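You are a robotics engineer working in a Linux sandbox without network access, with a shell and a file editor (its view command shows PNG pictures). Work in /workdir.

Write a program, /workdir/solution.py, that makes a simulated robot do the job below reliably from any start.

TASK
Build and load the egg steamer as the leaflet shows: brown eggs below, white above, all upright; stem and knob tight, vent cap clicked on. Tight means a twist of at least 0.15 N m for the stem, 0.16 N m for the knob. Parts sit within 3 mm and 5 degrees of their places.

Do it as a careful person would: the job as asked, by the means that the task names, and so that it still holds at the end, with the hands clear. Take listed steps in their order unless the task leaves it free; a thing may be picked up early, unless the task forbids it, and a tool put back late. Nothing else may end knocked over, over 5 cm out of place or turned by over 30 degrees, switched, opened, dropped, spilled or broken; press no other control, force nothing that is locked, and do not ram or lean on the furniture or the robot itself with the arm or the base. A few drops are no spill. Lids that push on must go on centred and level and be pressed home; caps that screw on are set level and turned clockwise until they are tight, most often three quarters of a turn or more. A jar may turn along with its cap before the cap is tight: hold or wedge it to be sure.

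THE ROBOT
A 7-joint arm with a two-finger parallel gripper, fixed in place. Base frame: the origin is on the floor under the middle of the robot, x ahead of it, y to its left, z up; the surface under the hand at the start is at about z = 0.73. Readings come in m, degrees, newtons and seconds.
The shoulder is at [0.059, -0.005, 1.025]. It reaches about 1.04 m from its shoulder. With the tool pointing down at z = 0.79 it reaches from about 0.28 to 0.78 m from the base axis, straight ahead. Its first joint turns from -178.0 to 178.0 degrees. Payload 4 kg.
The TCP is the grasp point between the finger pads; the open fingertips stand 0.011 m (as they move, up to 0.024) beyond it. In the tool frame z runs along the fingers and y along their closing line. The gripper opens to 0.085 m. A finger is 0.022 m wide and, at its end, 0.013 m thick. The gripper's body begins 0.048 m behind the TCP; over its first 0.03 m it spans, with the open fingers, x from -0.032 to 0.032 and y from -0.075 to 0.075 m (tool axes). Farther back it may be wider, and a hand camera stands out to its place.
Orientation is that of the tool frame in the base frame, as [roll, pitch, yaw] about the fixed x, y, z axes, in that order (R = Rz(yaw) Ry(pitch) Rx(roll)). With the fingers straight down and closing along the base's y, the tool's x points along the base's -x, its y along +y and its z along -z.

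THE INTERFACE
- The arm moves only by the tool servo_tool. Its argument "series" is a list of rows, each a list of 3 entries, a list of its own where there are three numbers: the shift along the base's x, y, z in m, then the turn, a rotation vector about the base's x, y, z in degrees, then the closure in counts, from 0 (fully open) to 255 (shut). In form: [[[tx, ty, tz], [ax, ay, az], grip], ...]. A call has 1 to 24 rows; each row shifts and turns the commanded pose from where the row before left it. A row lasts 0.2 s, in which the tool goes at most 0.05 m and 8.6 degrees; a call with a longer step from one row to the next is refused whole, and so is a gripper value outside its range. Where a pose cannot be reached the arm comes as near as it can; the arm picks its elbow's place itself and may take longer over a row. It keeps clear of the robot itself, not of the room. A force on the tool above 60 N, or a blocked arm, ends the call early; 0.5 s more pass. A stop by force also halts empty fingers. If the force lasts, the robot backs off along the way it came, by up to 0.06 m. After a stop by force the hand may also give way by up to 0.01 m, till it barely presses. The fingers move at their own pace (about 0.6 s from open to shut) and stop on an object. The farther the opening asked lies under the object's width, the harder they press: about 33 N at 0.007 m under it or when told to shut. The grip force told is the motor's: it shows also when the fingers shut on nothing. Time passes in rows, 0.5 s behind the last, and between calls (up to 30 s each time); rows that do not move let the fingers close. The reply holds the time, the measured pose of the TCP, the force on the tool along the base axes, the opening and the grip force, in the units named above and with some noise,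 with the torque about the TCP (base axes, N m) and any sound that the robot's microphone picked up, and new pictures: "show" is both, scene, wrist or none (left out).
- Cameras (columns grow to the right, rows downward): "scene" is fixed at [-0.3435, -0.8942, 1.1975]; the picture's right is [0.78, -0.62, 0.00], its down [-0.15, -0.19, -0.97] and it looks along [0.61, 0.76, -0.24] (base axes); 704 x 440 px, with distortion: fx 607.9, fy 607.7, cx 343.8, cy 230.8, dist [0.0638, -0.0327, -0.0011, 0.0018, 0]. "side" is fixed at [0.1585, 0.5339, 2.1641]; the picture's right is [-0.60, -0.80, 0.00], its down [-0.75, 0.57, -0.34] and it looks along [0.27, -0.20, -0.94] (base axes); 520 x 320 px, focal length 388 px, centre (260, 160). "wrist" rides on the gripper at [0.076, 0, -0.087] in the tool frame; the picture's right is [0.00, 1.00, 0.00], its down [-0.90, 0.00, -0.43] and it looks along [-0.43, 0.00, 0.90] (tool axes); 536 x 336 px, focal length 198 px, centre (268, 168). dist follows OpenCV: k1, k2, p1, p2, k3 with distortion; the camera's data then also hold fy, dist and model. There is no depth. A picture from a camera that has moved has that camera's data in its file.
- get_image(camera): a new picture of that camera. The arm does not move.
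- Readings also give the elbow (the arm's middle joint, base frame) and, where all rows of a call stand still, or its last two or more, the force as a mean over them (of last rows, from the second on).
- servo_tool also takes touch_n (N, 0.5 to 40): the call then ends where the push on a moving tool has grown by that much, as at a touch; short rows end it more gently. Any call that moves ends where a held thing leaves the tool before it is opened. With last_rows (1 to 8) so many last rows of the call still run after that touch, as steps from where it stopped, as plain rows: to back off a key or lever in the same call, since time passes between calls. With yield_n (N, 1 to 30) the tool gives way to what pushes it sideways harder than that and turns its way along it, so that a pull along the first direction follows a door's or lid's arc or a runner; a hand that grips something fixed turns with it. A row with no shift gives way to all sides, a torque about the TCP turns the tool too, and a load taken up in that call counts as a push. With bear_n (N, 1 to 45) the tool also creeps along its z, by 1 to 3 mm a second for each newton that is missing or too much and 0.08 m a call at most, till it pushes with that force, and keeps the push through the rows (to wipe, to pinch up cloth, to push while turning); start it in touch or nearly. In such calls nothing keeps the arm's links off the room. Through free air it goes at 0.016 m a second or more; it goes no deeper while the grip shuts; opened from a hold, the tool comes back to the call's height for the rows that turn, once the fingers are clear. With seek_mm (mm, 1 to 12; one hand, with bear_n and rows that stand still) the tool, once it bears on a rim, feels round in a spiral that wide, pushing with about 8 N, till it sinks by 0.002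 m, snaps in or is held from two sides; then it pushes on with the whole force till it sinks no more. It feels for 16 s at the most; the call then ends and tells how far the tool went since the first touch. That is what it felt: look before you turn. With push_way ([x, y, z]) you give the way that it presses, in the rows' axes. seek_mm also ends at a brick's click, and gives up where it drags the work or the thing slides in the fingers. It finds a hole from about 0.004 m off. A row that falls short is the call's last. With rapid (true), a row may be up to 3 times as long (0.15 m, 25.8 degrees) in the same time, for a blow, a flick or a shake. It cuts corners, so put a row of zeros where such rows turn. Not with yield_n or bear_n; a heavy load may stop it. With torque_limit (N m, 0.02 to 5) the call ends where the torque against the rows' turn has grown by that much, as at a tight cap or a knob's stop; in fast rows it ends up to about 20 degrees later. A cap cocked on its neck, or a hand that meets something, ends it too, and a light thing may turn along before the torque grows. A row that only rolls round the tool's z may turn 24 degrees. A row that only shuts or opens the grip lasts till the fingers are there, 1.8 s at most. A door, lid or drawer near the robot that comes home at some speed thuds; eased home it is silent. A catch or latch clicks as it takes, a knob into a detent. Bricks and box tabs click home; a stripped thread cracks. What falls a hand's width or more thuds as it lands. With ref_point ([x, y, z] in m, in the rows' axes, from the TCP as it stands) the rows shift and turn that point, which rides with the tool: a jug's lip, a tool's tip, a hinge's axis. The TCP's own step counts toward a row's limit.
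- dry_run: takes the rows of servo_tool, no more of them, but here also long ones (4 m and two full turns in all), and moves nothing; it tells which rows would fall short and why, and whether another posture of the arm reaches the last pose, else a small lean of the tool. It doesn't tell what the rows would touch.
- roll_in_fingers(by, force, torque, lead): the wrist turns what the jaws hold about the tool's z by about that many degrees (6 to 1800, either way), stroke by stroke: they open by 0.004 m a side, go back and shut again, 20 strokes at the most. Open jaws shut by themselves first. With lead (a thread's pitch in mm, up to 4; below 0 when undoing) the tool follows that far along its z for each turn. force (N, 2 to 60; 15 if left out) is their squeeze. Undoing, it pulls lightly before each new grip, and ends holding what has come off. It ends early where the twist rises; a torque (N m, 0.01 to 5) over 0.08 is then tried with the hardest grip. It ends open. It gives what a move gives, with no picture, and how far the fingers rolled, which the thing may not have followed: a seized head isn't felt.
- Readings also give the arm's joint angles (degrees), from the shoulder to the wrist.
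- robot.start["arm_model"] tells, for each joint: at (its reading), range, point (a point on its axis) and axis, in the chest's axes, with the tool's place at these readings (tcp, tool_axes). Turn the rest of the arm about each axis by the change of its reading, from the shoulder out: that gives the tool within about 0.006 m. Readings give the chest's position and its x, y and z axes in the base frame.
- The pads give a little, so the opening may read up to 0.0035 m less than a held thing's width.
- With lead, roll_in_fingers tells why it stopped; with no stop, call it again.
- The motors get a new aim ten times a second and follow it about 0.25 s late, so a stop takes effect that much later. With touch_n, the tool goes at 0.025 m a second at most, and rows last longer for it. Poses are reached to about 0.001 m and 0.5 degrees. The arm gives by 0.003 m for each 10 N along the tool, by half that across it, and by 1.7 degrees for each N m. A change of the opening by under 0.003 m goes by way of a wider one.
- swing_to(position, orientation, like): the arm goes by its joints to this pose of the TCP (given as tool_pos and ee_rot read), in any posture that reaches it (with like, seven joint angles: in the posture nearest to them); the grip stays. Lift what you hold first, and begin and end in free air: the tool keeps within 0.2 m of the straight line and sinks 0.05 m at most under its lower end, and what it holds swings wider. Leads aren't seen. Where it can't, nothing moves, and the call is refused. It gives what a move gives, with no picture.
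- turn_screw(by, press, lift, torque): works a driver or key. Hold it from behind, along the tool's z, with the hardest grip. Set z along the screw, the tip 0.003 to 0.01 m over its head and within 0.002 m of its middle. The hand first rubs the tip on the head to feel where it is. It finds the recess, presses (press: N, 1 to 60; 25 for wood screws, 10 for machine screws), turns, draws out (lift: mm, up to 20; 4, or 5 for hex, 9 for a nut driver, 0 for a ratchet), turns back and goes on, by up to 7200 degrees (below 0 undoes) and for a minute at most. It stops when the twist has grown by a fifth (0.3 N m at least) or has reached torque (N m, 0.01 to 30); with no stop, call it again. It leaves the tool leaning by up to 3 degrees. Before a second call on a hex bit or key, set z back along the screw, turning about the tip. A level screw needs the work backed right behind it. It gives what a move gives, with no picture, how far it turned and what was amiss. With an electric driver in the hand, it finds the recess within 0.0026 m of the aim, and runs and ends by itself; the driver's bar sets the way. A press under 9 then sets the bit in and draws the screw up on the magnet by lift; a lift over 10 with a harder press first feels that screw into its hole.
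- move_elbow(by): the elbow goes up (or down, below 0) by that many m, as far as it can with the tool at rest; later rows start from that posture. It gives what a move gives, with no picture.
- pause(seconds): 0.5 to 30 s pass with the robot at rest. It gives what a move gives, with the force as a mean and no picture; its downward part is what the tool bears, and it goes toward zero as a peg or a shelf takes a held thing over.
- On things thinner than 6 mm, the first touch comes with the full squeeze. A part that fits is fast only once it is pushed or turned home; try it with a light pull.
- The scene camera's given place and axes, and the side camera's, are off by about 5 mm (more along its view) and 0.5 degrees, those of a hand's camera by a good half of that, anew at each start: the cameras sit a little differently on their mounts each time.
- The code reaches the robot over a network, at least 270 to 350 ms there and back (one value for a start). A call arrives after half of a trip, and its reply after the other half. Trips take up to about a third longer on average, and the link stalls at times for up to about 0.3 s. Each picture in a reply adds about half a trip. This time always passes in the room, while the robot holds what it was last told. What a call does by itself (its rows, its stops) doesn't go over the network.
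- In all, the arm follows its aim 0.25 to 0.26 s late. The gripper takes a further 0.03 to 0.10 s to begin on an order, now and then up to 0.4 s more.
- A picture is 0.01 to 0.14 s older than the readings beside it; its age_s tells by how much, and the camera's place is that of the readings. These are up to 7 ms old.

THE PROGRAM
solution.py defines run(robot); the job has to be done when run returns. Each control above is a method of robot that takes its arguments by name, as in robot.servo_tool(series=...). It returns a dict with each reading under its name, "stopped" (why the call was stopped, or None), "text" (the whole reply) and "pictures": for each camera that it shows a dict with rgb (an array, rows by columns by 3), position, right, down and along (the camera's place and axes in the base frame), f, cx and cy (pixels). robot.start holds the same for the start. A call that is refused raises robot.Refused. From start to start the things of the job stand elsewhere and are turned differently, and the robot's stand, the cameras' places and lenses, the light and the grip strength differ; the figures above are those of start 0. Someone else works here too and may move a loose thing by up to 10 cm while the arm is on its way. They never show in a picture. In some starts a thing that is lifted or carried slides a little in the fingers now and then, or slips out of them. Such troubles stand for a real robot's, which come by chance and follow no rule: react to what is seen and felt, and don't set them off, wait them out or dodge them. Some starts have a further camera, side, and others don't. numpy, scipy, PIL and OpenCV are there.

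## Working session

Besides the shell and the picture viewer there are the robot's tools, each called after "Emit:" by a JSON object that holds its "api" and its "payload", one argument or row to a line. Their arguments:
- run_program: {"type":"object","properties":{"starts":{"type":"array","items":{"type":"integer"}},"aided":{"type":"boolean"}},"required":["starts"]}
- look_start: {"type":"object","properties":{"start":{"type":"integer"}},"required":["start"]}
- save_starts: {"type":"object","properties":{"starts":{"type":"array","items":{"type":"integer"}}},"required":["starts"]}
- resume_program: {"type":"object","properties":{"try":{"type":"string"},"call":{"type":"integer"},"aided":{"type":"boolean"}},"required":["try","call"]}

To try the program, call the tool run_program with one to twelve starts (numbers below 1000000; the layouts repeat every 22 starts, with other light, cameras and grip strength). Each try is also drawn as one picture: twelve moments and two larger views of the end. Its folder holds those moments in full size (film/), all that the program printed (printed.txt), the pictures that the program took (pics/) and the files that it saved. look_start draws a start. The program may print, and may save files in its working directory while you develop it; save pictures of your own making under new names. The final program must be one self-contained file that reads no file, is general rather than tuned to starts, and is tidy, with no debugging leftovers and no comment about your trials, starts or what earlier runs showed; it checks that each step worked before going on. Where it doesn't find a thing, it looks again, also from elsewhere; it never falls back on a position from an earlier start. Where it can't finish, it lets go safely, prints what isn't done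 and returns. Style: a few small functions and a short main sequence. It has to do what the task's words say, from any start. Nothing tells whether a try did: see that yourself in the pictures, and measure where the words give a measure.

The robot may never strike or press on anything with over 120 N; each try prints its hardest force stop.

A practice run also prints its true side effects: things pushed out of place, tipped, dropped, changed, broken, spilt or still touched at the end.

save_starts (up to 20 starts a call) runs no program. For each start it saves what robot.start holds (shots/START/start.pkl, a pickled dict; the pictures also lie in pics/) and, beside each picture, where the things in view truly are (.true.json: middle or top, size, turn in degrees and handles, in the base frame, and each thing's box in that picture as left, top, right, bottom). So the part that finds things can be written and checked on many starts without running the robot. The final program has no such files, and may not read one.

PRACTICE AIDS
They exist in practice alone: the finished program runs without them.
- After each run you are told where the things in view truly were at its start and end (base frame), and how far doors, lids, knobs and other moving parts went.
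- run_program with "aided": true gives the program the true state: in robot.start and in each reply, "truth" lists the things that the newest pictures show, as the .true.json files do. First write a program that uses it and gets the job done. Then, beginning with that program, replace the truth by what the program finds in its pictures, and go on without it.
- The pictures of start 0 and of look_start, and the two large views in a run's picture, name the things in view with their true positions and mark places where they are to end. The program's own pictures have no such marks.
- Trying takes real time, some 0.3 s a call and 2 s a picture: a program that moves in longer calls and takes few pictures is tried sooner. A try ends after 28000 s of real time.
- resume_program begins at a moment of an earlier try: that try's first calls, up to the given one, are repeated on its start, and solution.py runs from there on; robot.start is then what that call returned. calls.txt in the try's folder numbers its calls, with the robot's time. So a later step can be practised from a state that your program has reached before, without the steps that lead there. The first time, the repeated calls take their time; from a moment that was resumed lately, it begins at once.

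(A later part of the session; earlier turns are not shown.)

```bash
cd /workdir; python3 - <<E
import json,glob,pickle,os
for s in range(22):
    T={}
    if not os.path.exists(f'shots/{s}'): continue
    d=pickle.load(open(f'shots/{s}/start.pkl','rb'))
    for f in glob.glob(f'/workdir/shots/{s}/pics/000_*.true.json'):
        for t in json.load(open(f))['things']:
            T[(t['name'],tuple(t.get('centre',t.get('top',[]))))]=t
    print('==',s,list(d['pictures']),d['tool_pos'],d['ee_rot'],d['chest position'],d['arm_model']['point'][1], d['pictures']['wrist']['f'])
    eggs=[]
    for k in sorted(T): 
        t=T[k]
        if 'egg'==t['name'][-3:]:
            eggs.append((t['name'][0],t['centre'],t['tilt'])); continue
        if 'size' not in t: print('  ',t); continue
        print('  ',t['name'],t['centre'],t['yaw'],t['tilt'], t['size'] if s<4 or t['name'] not in('egg rack','knob','stem','vent cap','steamer dome','steamer pan') else '')
    print('   ',eggs)
E
```

```text
== 0 ['scene', 'wrist', 'side'] [0.4991, 0.1197, 1.0511] [-180.0, 0.1, 180.0] [0.0001, 0.0001, 1.0249] [0.0587, -0.0052, 0.0] 198.3
   egg holder [0.503, 0.37, 0.74] -90.0 0 [0.258, 0.134, 0.02]
   egg rack [0.704, 0.484, 0.741] 83.0 0 [0.168, 0.168, 0.022]
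   egg rack [0.723, 0.237, 0.741] -92.0 0 [0.168, 0.168, 0.022]
   knob [0.652, 0.037, 0.74] -69.0 0 [0.028, 0.028, 0.021]
   steamer dome [0.693, -0.197, 0.81] -113.0 0 [0.184, 0.181, 0.16]
   steamer pan [0.513, 0.086, 0.757] -91.0 0 [0.244, 0.196, 0.054]
   stem [0.446, -0.108, 0.769] -54.0 0 [0.022, 0.022, 0.078]
   vent cap [0.527, -0.177, 0.737] 175.0 0 [0.03, 0.03, 0.015]
    [('l', [0.409, 0.496, 0.758], 0), ('l', [0.471, 0.275, 0.765], 0), ('l', [0.471, 0.338, 0.765], 0), ('l', [0.471, 0.401, 0.765], 0), ('l', [0.471, 0.464, 0.765], 0), ('l', [0.493, 0.522, 0.758], 0), ('l', [0.535, 0.275, 0.765], 0), ('l', [0.535, 0.401, 0.765], 0)]
== 1 ['scene', 'wrist', 'side'] [0.499, 0.0376, 1.0117] [-180.0, 0.0, -180.0] [-0.0, -0.0, 1.0248] [0.0573, -0.0046, 0.0] 198.3
   egg rack [0.786, 0.233, 0.741] -92.0 0 [0.168, 0.168, 0.022]
   egg rack [0.816, 0.478, 0.741] -30.0 0 [0.168, 0.168, 0.022]
   knob [0.524, -0.058, 0.74] -152.0 0 [0.028, 0.028, 0.021]
   steamer dome [0.71, -0.146, 0.81] -7.0 0 [0.184, 0.181, 0.16]
   steamer pan [0.563, 0.116, 0.757] -94.0 0 [0.244, 0.196, 0.054]
   stem [0.738, 0.008, 0.769] -150.0 0 [0.022, 0.022, 0.078]
   vent cap [0.555, -0.133, 0.737] -52.0 0 [0.03, 0.03, 0.015]
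    [('l', [0.444, 0.53, 0.751], 104), ('l', [0.46, 0.45, 0.758], 0), ('l', [0.471, 0.588, 0.758], 0), ('l', [0.539, 0.606, 0.758], 0), ('l', [0.541, 0.322, 0.765], 0), ('l', [0.548, 0.385, 0.765], 0), ('l', [0.611, 0.378, 0.765], 0), ('l', [0.641, 0.582, 0.758], 0)]
== 2 ['scene', 'wrist', 'side'] [0.3536, 0.2937, 1.0386] [-180.0, 0.0, 180.0] [0.0001, -0.0001, 1.0248] [0.0636, -0.004, 0.0] 198.3
   egg holder [0.516, 0.354, 0.74] -85.0 0 [0.258, 0.134, 0.02]
   egg rack [0.713, 0.215, 0.741] -90.0 0 [0.168, 0.168, 0.022]
   egg rack [0.8, 0.421, 0.741] -9.0 0 [0.168, 0.168, 0.022]
   knob [0.404, 0.004, 0.74] -89.0 0 [0.028, 0.028, 0.021]
   steamer dome [0.621, -0.185, 0.81] -123.0 0 [0.184, 0.181, 0.16]
   steamer pan [0.538, 0.08, 0.757] -90.0 0 [0.244, 0.196, 0.054]
   stem [0.441, -0.23, 0.769] 34.0 0 [0.022, 0.022, 0.078]
   vent cap [0.44, -0.124, 0.737] 11.0 0 [0.03, 0.03, 0.015]
    [('l', [0.392, 0.437, 0.758], 0), ('l', [0.411, 0.247, 0.758], 0), ('l', [0.481, 0.382, 0.765], 0), ('l', [0.493, 0.257, 0.765], 0), ('l', [0.541, 0.527, 0.758], 0), ('l', [0.545, 0.388, 0.765], 0), ('l', [0.551, 0.325, 0.765], 0), ('l', [0.557, 0.263, 0.765], 0)]
== 3 ['scene', 'wrist', 'side'] [0.5407, -0.0554, 1.0071] [-180.0, 0.1, 180.0] [-0.0, 0.0001, 1.0248] [0.0619, -0.005, 0.0] 198.3
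   {'name': 'blue dishcloth', 'centre': [0.586, -0.369, 0.753], 'corners': [[0.642, -0.306, 0.737], [0.539, -0.296, 0.766], [0.515, -0.436, 0.761], [0.642, -0.434, 0.766]], 'top_z': 0.783, 'box': [388, 421, 517, 464]}
   egg rack [0.669, 0.261, 0.741] -89.0 0 [0.168, 0.168, 0.022]
   egg rack [0.714, 0.526, 0.741] 120.0 0 [0.168, 0.168, 0.022]
   knob [0.409, -0.121, 0.74] -1.0 0 [0.028, 0.028, 0.021]
   steamer dome [0.596, -0.17, 0.81] 180.0 0 [0.184, 0.181, 0.16]
   steamer pan [0.488, 0.13, 0.757] -90.0 0 [0.244, 0.196, 0.054]
   stem [0.36, 0.032, 0.769] 69.0 0 [0.022, 0.022, 0.078]
   vent cap [0.534, -0.036, 0.737] -129.0 0 [0.03, 0.03, 0.015]
    [('l', [0.359, 0.42, 0.758], 0), ('l', [0.427, 0.315, 0.765], 0), ('l', [0.428, 0.378, 0.765], 0), ('l', [0.429, 0.504, 0.765], 0), ('l', [0.491, 0.315, 0.765], 0), ('l', [0.492, 0.378, 0.765], 0), ('l', [0.492, 0.441, 0.765], 0), ('l', [0.515, 0.587, 0.758], 0)]
== 4 ['scene', 'wrist', 'side'] [0.5435, -0.0172, 1.0006] [180.0, 0.1, -180.0] [0.0002, -0.0, 1.0249] [0.0622, -0.0049, 0.0] 198.3
   egg rack [0.722, 0.45, 0.741] 70.0 0 
   egg rack [0.751, 0.115, 0.741] -93.0 0 
   knob [0.547, -0.115, 0.74] 2.0 0 
   steamer dome [0.69, -0.178, 0.81] 106.0 0 
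   steamer pan [0.519, 0.094, 0.757] -88.0 0 
   stem [0.491, -0.088, 0.769] 39.0 0 
   vent cap [0.448, -0.178, 0.737] 175.0 0 
    [('l', [0.398, 0.341, 0.758], 0), ('l', [0.412, 0.475, 0.758], 0), ('l', [0.471, 0.275, 0.765], 0), ('l', [0.471, 0.338, 0.765], 0), ('l', [0.471, 0.464, 0.765], 0), ('l', [0.533, 0.536, 0.758], 0), ('l', [0.535, 0.275, 0.765], 0), ('l', [0.535, 0.401, 0.765], 0)]
== 5 ['scene', 'wrist', 'side'] [0.1588, 0.4315, 1.035] [-180.0, 0.0, -180.0] [0.0002, -0.0, 1.0248] [0.0652, -0.0013, 0.0] 198.3
   egg holder [0.423, 0.363, 0.74] -87.0 0 [0.258, 0.134, 0.02]
   egg rack [0.622, 0.424, 0.741] 68.0 0 
   egg rack [0.652, 0.203, 0.741] -91.0 0 
   knob [0.372, -0.14, 0.74] -3.0 0 
   steamer dome [0.583, -0.168, 0.81] 90.0 0 
   steamer pan [0.431, 0.089, 0.757] -91.0 0 
   stem [0.367, -0.258, 0.769] 80.0 0 
   vent cap [0.504, -0.296, 0.737] 31.0 0 
    [('l', [0.31, 0.302, 0.758], 0), ('l', [0.386, 0.456, 0.765], 0), ('l', [0.39, 0.393, 0.765], 0), ('l', [0.393, 0.33, 0.765], 0), ('l', [0.449, 0.53, 0.758], 0), ('l', [0.45, 0.459, 0.765], 0), ('l', [0.453, 0.396, 0.765], 0), ('l', [0.46, 0.27, 0.765], 0)]
== 6 ['scene', 'wrist', 'side'] [0.3325, 0.2538, 0.9802] [180.0, 0.0, -180.0] [-0.0, -0.0, 1.0248] [0.0631, -0.0044, 0.0] 198.3
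   egg holder [0.453, 0.42, 0.74] -90.0 0 [0.258, 0.134, 0.02]
   egg rack [0.684, 0.508, 0.741] -91.0 0 
   egg rack [0.686, 0.221, 0.741] -91.0 0 
   knob [0.381, -0.175, 0.74] 96.0 0 
   steamer dome [0.688, -0.153, 0.81] 82.0 0 
   steamer pan [0.474, 0.112, 0.757] -84.0 0 
   stem [0.408, -0.057, 0.769] 44.0 0 
   vent cap [0.455, -0.183, 0.737] 129.0 0 
    [('l', [0.354, 0.534, 0.758], 0), ('l', [0.362, 0.308, 0.758], 6), ('l', [0.421, 0.389, 0.765], 0), ('l', [0.47, 0.582, 0.758], 0), ('l', [0.485, 0.326, 0.765], 0), ('l', [0.485, 0.389, 0.765], 0), ('l', [0.549, 0.554, 0.758], 0), ('l', [0.622, 0.367, 0.758], 0)]
== 7 ['scene', 'wrist', 'side'] [0.4511, 0.0892, 1.0802] [180.0, 0.0, -180.0] [0.0, 0.0, 1.025] [0.057, -0.0045, 0.0] 198.3
   egg rack [0.663, 0.265, 0.741] -90.0 0 
   egg rack [0.776, 0.486, 0.741] -83.0 0 
   knob [0.449, -0.16, 0.74] -9.0 0 
   steamer dome [0.615, -0.151, 0.81] -163.0 0 
   steamer pan [0.459, 0.107, 0.757] -93.0 0 
   stem [0.617, 0.108, 0.769] -34.0 0 
   vent cap [0.398, -0.068, 0.737] -163.0 0 
    [('l', [0.361, 0.494, 0.758], 0), ('l', [0.421, 0.325, 0.765], 0), ('l', [0.421, 0.451, 0.765], 0), ('l', [0.421, 0.514, 0.765], 0), ('l', [0.434, 0.591, 0.758], 0), ('l', [0.485, 0.325, 0.765], 0), ('l', [0.597, 0.463, 0.751], 93), ('l', [0.609, 0.555, 0.758], 0)]
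== 8 ['scene', 'wrist', 'side'] [0.4254, 0.3381, 0.9887] [-180.0, 0.0, 180.0] [0.0001, -0.0, 1.0247] [0.0636, -0.004, 0.0] 198.3
   egg holder [0.503, 0.47, 0.74] -90.0 0 [0.258, 0.134, 0.02]
   egg rack [0.713, 0.315, 0.741] -90.0 0 
   egg rack [0.725, 0.528, 0.741] -15.0 0 
   knob [0.666, 0.058, 0.74] 29.0 0 
   steamer dome [0.691, -0.104, 0.81] -83.0 0 
   steamer pan [0.532, 0.195, 0.757] -89.0 0 
   stem [0.546, 0.031, 0.769] 161.0 0 
   vent cap [0.433, -0.039, 0.737] -141.0 0 
    [('l', [0.393, 0.609, 0.758], 0), ('l', [0.471, 0.375, 0.765], 0), ('l', [0.471, 0.438, 0.765], 0), ('l', [0.471, 0.501, 0.765], 0), ('l', [0.507, 0.621, 0.758], 0), ('l', [0.535, 0.375, 0.765], 0), ('l', [0.535, 0.438, 0.765], 0), ('l', [0.578, 0.631, 0.758], 0)]
== 9 ['scene', 'wrist', 'side'] [0.5133, -0.0159, 1.0478] [-180.0, 0.0, -180.0] [-0.0, 0.0001, 1.0248] [0.0566, -0.0041, 0.0] 198.3
   egg rack [0.726, 0.261, 0.741] -96.0 0 
   egg rack [0.758, 0.522, 0.741] 90.0 0 
   knob [0.505, -0.114, 0.74] 6.0 0 
   steamer dome [0.694, -0.131, 0.81] -161.0 0 
   steamer pan [0.521, 0.132, 0.757] -91.0 0 
   stem [0.767, 0.078, 0.769] -151.0 0 
   vent cap [0.454, -0.061, 0.737] -37.0 0 
    [('l', [0.437, 0.599, 0.758], 0), ('l', [0.457, 0.32, 0.765], 0), ('l', [0.459, 0.383, 0.765], 0), ('l', [0.461, 0.446, 0.765], 0), ('l', [0.523, 0.381, 0.765], 0), ('l', [0.525, 0.444, 0.765], 0), ('l', [0.538, 0.592, 0.758], 0), ('l', [0.62, 0.479, 0.758], 0)]
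== 10 ['scene', 'wrist', 'side'] [0.2014, 0.4133, 1.0733] [-180.0, 0.0, 180.0] [-0.0, 0.0, 1.0249] [0.0651, -0.0018, 0.0] 198.3
   egg holder [0.382, 0.348, 0.74] -91.0 0 [0.258, 0.134, 0.02]
   egg rack [0.556, 0.401, 0.741] -89.0 0 
   egg rack [0.613, 0.215, 0.741] -90.0 0 
   knob [0.4, -0.282, 0.74] 16.0 0 
   steamer dome [0.571, -0.166, 0.81] 82.0 0 
   steamer pan [0.438, 0.08, 0.757] -90.0 0 
   stem [0.396, -0.223, 0.769] -34.0 0 
   vent cap [0.319, -0.116, 0.737] 32.0 0 
    [('l', [0.338, 0.534, 0.758], 0), ('l', [0.35, 0.317, 0.765], 0), ('l', [0.35, 0.38, 0.765], 0), ('l', [0.351, 0.443, 0.765], 0), ('l', [0.413, 0.253, 0.765], 0), ('l', [0.413, 0.538, 0.758], 0), ('l', [0.414, 0.379, 0.765], 0), ('l', [0.57, 0.539, 0.758], 0)]
== 11 ['scene', 'wrist', 'side'] [0.4952, -0.0066, 1.0029] [180.0, 0.1, 180.0] [-0.0001, -0.0001, 1.0247] [0.0639, -0.0037, 0.0] 198.3
   egg rack [0.713, 0.215, 0.741] -90.0 0 
   egg rack [0.749, 0.428, 0.741] -95.0 0 
   knob [0.525, -0.282, 0.74] 64.0 0 
   steamer dome [0.699, -0.158, 0.81] -177.0 0 
   steamer pan [0.538, 0.08, 0.757] -90.0 0 
   stem [0.418, -0.213, 0.769] 45.0 0 
   vent cap [0.498, -0.221, 0.737] 14.0 0 
    [('l', [0.471, 0.275, 0.765], 0), ('l', [0.471, 0.338, 0.765], 0), ('l', [0.471, 0.401, 0.765], 0), ('l', [0.471, 0.464, 0.765], 0), ('l', [0.535, 0.275, 0.765], 0), ('l', [0.535, 0.338, 0.765], 0), ('l', [0.568, 0.533, 0.758], 0), ('l', [0.614, 0.471, 0.758], 0)]
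== 12 ['scene', 'wrist', 'side'] [0.5161, -0.1471, 1.0271] [180.0, 0.0, 180.0] [0.0001, 0.0, 1.0249] [0.0608, -0.0053, 0.0] 198.3
   egg rack [0.766, 0.27, 0.741] -90.0 0 
   egg rack [0.81, 0.483, 0.741] 81.0 0 
   knob [0.521, -0.044, 0.74] -130.0 0 
   {'name': 'red checked towel', 'centre': [0.561, -0.374, 0.75], 'corners': [[0.625, -0.294, 0.754], [0.485, -0.294, 0.743], [0.482, -0.446, 0.735], [0.63, -0.441, 0.735]], 'top_z': 0.781, 'box': [429, 397, 628, 465]}
   steamer dome [0.739, -0.123, 0.81] 81.0 0 
   steamer pan [0.588, 0.13, 0.757] -90.0 0 
   stem [0.746, 0.052, 0.769] 8.0 0 
   vent cap [0.508, -0.191, 0.737] 42.0 0 
    [('l', [0.461, 0.448, 0.758], 0), ('l', [0.521, 0.389, 0.765], 0), ('l', [0.521, 0.515, 0.765], 0), ('l', [0.557, 0.586, 0.758], 0), ('l', [0.585, 0.326, 0.765], 0), ('l', [0.585, 0.389, 0.765], 0), ('l', [0.585, 0.452, 0.765], 0), ('l', [0.585, 0.515, 0.765], 0)]
== 13 ['scene', 'wrist', 'side'] [0.5431, 0.0182, 0.983] [-180.0, 0.1, -180.0] [-0.0001, 0.0, 1.0248] [0.0572, -0.0046, 0.0] 198.3
   egg rack [0.78, 0.27, 0.741] -92.0 0 
   egg rack [0.795, 0.53, 0.741] -158.0 0 
   knob [0.596, -0.134, 0.74] -13.0 0 
   steamer dome [0.734, -0.126, 0.81] -100.0 0 
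   steamer pan [0.537, 0.133, 0.757] 82.0 0 
   stem [0.502, -0.239, 0.769] 48.0 0 
   vent cap [0.56, -0.068, 0.737] -5.0 0 
    [('l', [0.464, 0.494, 0.758], 0), ('l', [0.521, 0.325, 0.765], 0), ('l', [0.521, 0.388, 0.765], 0), ('l', [0.521, 0.451, 0.765], 0), ('l', [0.565, 0.576, 0.758], 0), ('l', [0.585, 0.325, 0.765], 0), ('l', [0.585, 0.388, 0.765], 0), ('l', [0.585, 0.451, 0.765], 0)]
== 14 ['scene', 'wrist', 'side'] [0.4485, -0.2718, 1.0393] [-179.9, 0.0, 180.0] [0.0001, -0.0, 1.0248] [0.0583, -0.0051, 0.0] 198.3
   egg holder [0.466, -0.09, 0.74] -132.0 0 [0.258, 0.134, 0.02]
   egg rack [0.515, -0.352, 0.741] -135.0 0 
   egg rack [0.766, -0.275, 0.741] 69.0 0 
   knob [0.108, -0.48, 0.74] -70.0 0 
   steamer dome [0.236, -0.627, 0.81] -148.0 0 
   steamer pan [0.294, -0.311, 0.757] -139.0 0 
   stem [-0.01, -0.557, 0.769] -115.0 0 
   vent cap [-0.008, -0.488, 0.737] -93.0 0 
    [('l', [0.401, -0.469, 0.758], 0), ('l', [0.422, -0.092, 0.765], 0), ('l', [0.469, -0.135, 0.765], 2), ('l', [0.511, -0.088, 0.765], 0), ('l', [0.542, 0.069, 0.758], 0), ('l', [0.554, -0.042, 0.765], 0), ('l', [0.601, -0.136, 0.758], 0), ('l', [0.662, -0.045, 0.758], 0)]
== 15 ['scene', 'wrist', 'side'] [0.3562, 0.3039, 1.0249] [180.0, 0.0, -180.0] [0.0, -0.0001, 1.0247] [0.0634, -0.0041, 0.0] 198.3
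   egg holder [0.516, 0.457, 0.74] -86.0 0 [0.258, 0.134, 0.02]
   egg rack [0.717, 0.263, 0.741] -91.0 0 
   egg rack [0.78, 0.559, 0.741] 55.0 0 
   knob [0.442, -0.065, 0.74] 149.0 0 
   steamer dome [0.675, -0.069, 0.81] 92.0 0 
   steamer pan [0.522, 0.184, 0.757] -90.0 0 
   stem [0.691, 0.065, 0.769] 80.0 0 
   vent cap [0.524, -0.069, 0.737] 131.0 0 
    [('l', [0.41, 0.442, 0.758], 0), ('l', [0.414, 0.576, 0.758], 0), ('l', [0.486, 0.423, 0.765], 0), ('l', [0.491, 0.361, 0.765], 0), ('l', [0.516, 0.631, 0.758], 0), ('l', [0.54, 0.554, 0.765], 0), ('l', [0.545, 0.491, 0.765], 0), ('l', [0.55, 0.428, 0.765], 0)]
== 16 ['scene', 'wrist', 'side'] [0.4972, -0.0241, 0.9915] [-180.0, 0.1, -180.0] [-0.0, -0.0001, 1.0248] [0.0637, -0.0039, 0.0] 198.3
   egg rack [0.708, 0.431, 0.741] -60.0 0 
   egg rack [0.713, 0.215, 0.741] -90.0 0 
   knob [0.468, -0.23, 0.74] 111.0 0 
   steamer dome [0.65, -0.179, 0.81] 170.0 0 
   steamer pan [0.515, 0.067, 0.757] -89.0 0 
   stem [0.446, -0.123, 0.769] 28.0 0 
   vent cap [0.458, -0.294, 0.737] 19.0 0 
    [('l', [0.412, 0.269, 0.758], 0), ('l', [0.454, 0.545, 0.758], 0), ('l', [0.471, 0.338, 0.765], 0), ('l', [0.471, 0.401, 0.765], 0), ('l', [0.471, 0.464, 0.765], 0), ('l', [0.535, 0.275, 0.765], 0), ('l', [0.535, 0.338, 0.765], 0), ('l', [0.593, 0.261, 0.758], 0)]
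== 17 ['scene', 'wrist', 'side'] [0.3595, 0.2865, 1.0713] [180.0, 0.0, 180.0] [-0.0001, 0.0001, 1.0248] [0.0634, -0.0042, 0.0] 198.3
   egg holder [0.459, 0.361, 0.74] -88.0 0 [0.258, 0.134, 0.02]
   egg rack [0.692, 0.434, 0.741] 80.0 0 
   egg rack [0.693, 0.216, 0.741] -84.0 0 
   knob [0.384, -0.086, 0.74] 65.0 0 
   steamer dome [0.574, -0.188, 0.81] 86.0 0 
   steamer pan [0.463, 0.079, 0.757] -92.0 0 
   stem [0.609, -0.05, 0.769] -157.0 0 
   vent cap [0.407, -0.282, 0.737] 54.0 0 
    [('l', [0.363, 0.316, 0.758], 0), ('l', [0.415, 0.532, 0.758], 0), ('l', [0.424, 0.454, 0.765], 0), ('l', [0.426, 0.391, 0.765], 0), ('l', [0.428, 0.328, 0.765], 0), ('l', [0.488, 0.456, 0.765], 0), ('l', [0.492, 0.33, 0.765], 0), ('l', [0.493, 0.267, 0.765], 0)]
== 18 ['scene', 'wrist', 'side'] [0.5308, 0.0136, 1.0261] [-180.0, 0.0, -180.0] [0.0001, -0.0002, 1.025] [0.0569, -0.0044, 0.0] 198.3
   egg rack [0.663, 0.265, 0.741] -90.0 0 
   egg rack [0.711, 0.463, 0.741] -90.0 0 
   knob [0.562, -0.249, 0.74] -10.0 0 
   leaflet [0.891, 0.071, 0.863] -90.0 0 [0.42, 0.193, 0.265]
   steamer dome [0.608, -0.118, 0.81] -89.0 0 
   steamer pan [0.488, 0.13, 0.757] -90.0 0 
   stem [0.361, 0.102, 0.769] 94.0 0 
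   vent cap [0.472, -0.142, 0.737] -37.0 0 
    [('l', [0.362, 0.478, 0.758], 0), ('l', [0.365, 0.296, 0.758], 0), ('l', [0.398, 0.58, 0.758], 0), ('l', [0.483, 0.577, 0.758], 0), ('l', [0.498, 0.435, 0.765], 0), ('l', [0.5, 0.372, 0.765], 0), ('l', [0.503, 0.309, 0.765], 0), ('l', [0.586, 0.56, 0.758], 0)]
== 19 ['scene', 'wrist', 'side'] [0.3504, 0.2977, 1.051] [180.0, 0.0, 180.0] [0.0002, 0.0001, 1.0248] [0.0637, -0.0039, 0.0] 198.3
   egg holder [0.467, 0.415, 0.74] -89.0 0 [0.258, 0.134, 0.02]
   egg rack [0.638, 0.46, 0.741] -90.0 0 
   egg rack [0.663, 0.265, 0.741] -90.0 0 
   knob [0.619, 0.044, 0.74] 23.0 0 
   steamer dome [0.633, -0.126, 0.81] -158.0 0 
   steamer pan [0.488, 0.13, 0.757] -90.0 0 
   stem [0.357, 0.035, 0.769] -41.0 0 
   vent cap [0.441, -0.092, 0.737] 106.0 0 
    [('l', [0.363, 0.377, 0.758], 0), ('l', [0.363, 0.491, 0.758], 0), ('l', [0.434, 0.509, 0.765], 0), ('l', [0.435, 0.383, 0.765], 0), ('l', [0.435, 0.446, 0.765], 0), ('l', [0.488, 0.587, 0.758], 0), ('l', [0.5, 0.321, 0.765], 0), ('l', [0.633, 0.605, 0.758], 0)]
== 20 ['scene', 'wrist', 'side'] [0.2284, 0.3868, 1.0359] [-180.0, 0.0, -180.0] [-0.0, -0.0, 1.0248] [0.0649, -0.0022, 0.0] 198.3
   egg holder [0.438, 0.399, 0.74] -90.0 0 [0.258, 0.134, 0.02]
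   egg rack [0.663, 0.265, 0.741] -90.0 0 
   egg rack [0.677, 0.447, 0.741] -90.0 0 
   knob [0.431, -0.053, 0.74] -138.0 0 
   steamer dome [0.624, -0.137, 0.81] 57.0 0 
   steamer pan [0.488, 0.13, 0.757] -90.0 0 
   stem [0.361, -0.02, 0.769] -84.0 0 
   vent cap [0.391, -0.143, 0.737] 171.0 0 
    [('l', [0.404, 0.566, 0.758], 0), ('l', [0.406, 0.305, 0.765], 0), ('l', [0.406, 0.368, 0.765], 0), ('l', [0.47, 0.493, 0.765], 0), ('l', [0.474, 0.572, 0.758], 0), ('l', [0.544, 0.509, 0.758], 0), ('l', [0.642, 0.106, 0.758], 0), ('l', [0.659, 0.582, 0.758], 0)]
== 21 ['scene', 'wrist', 'side'] [0.2235, 0.4171, 0.9908] [180.0, 0.0, -180.0] [0.0001, -0.0, 1.0247] [0.065, -0.002, 0.0] 198.3
   egg holder [0.503, 0.37, 0.74] -90.0 0 [0.258, 0.134, 0.02]
   egg rack [0.727, 0.208, 0.741] -97.0 0 
   egg rack [0.759, 0.429, 0.741] 98.0 0 
   knob [0.597, -0.1, 0.74] -15.0 0 
   steamer dome [0.611, -0.228, 0.81] -91.0 0 
   steamer pan [0.518, 0.092, 0.757] -84.0 0 
   stem [0.449, -0.188, 0.769] 177.0 0 
   vent cap [0.67, 0.07, 0.737] -47.0 0 
    [('l', [0.396, 0.458, 0.758], 0), ('l', [0.412, 0.348, 0.758], 0), ('l', [0.423, 0.527, 0.758], 0), ('l', [0.471, 0.275, 0.765], 0), ('l', [0.498, 0.532, 0.758], 0), ('l', [0.609, 0.455, 0.758], 0), ('l', [0.609, 0.554, 0.758], 0), ('l', [0.621, 0.366, 0.758], 0)]
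```

```bash
cd /workdir; cat > mont.py <<'E'
import cv2,numpy as np,sys
def mont(ims,cols,out,labels=None,scale=1):
    ims=[cv2.resize(i,None,fx=scale,fy=scale,interpolation=cv2.INTER_CUBIC) if scale!=1 else i.copy() for i in ims]
    h=max(i.shape[0] for i in ims);w=max(i.shape[1] for i in ims)
    rows=(len(ims)+cols-1)//cols
    M=np.zeros((rows*h,cols*w,3),np.uint8)
    for k,i in enumerate(ims):
        if labels: cv2.putText(i,str(labels[k]),(3,14),0,0.5,(0,255,255),1)
        M[k//cols*h:k//cols*h+i.shape[0],k%cols*w:k%cols*w+i.shape[1]]=i
    cv2.imwrite(out,M)
E
python3 -c "
from mont import *
for n,R in enumerate([range(0,12),range(12,22)]):
    mont([cv2.imread(f'shots/{s}/pics/000_wrist.png') for s in R],3,f'v/w{n}.png',list(R))
    mont([cv2.imread(f'shots/{s}/pics/000_scene.png') for s in R],3,f'v/s{n}.png',list(R),0.85)
    mont([cv2.imread(f'shots/{s}/pics/000_side.png') for s in R],3,f'v/d{n}.png',list(R))
"
```

```text
(no output)
```

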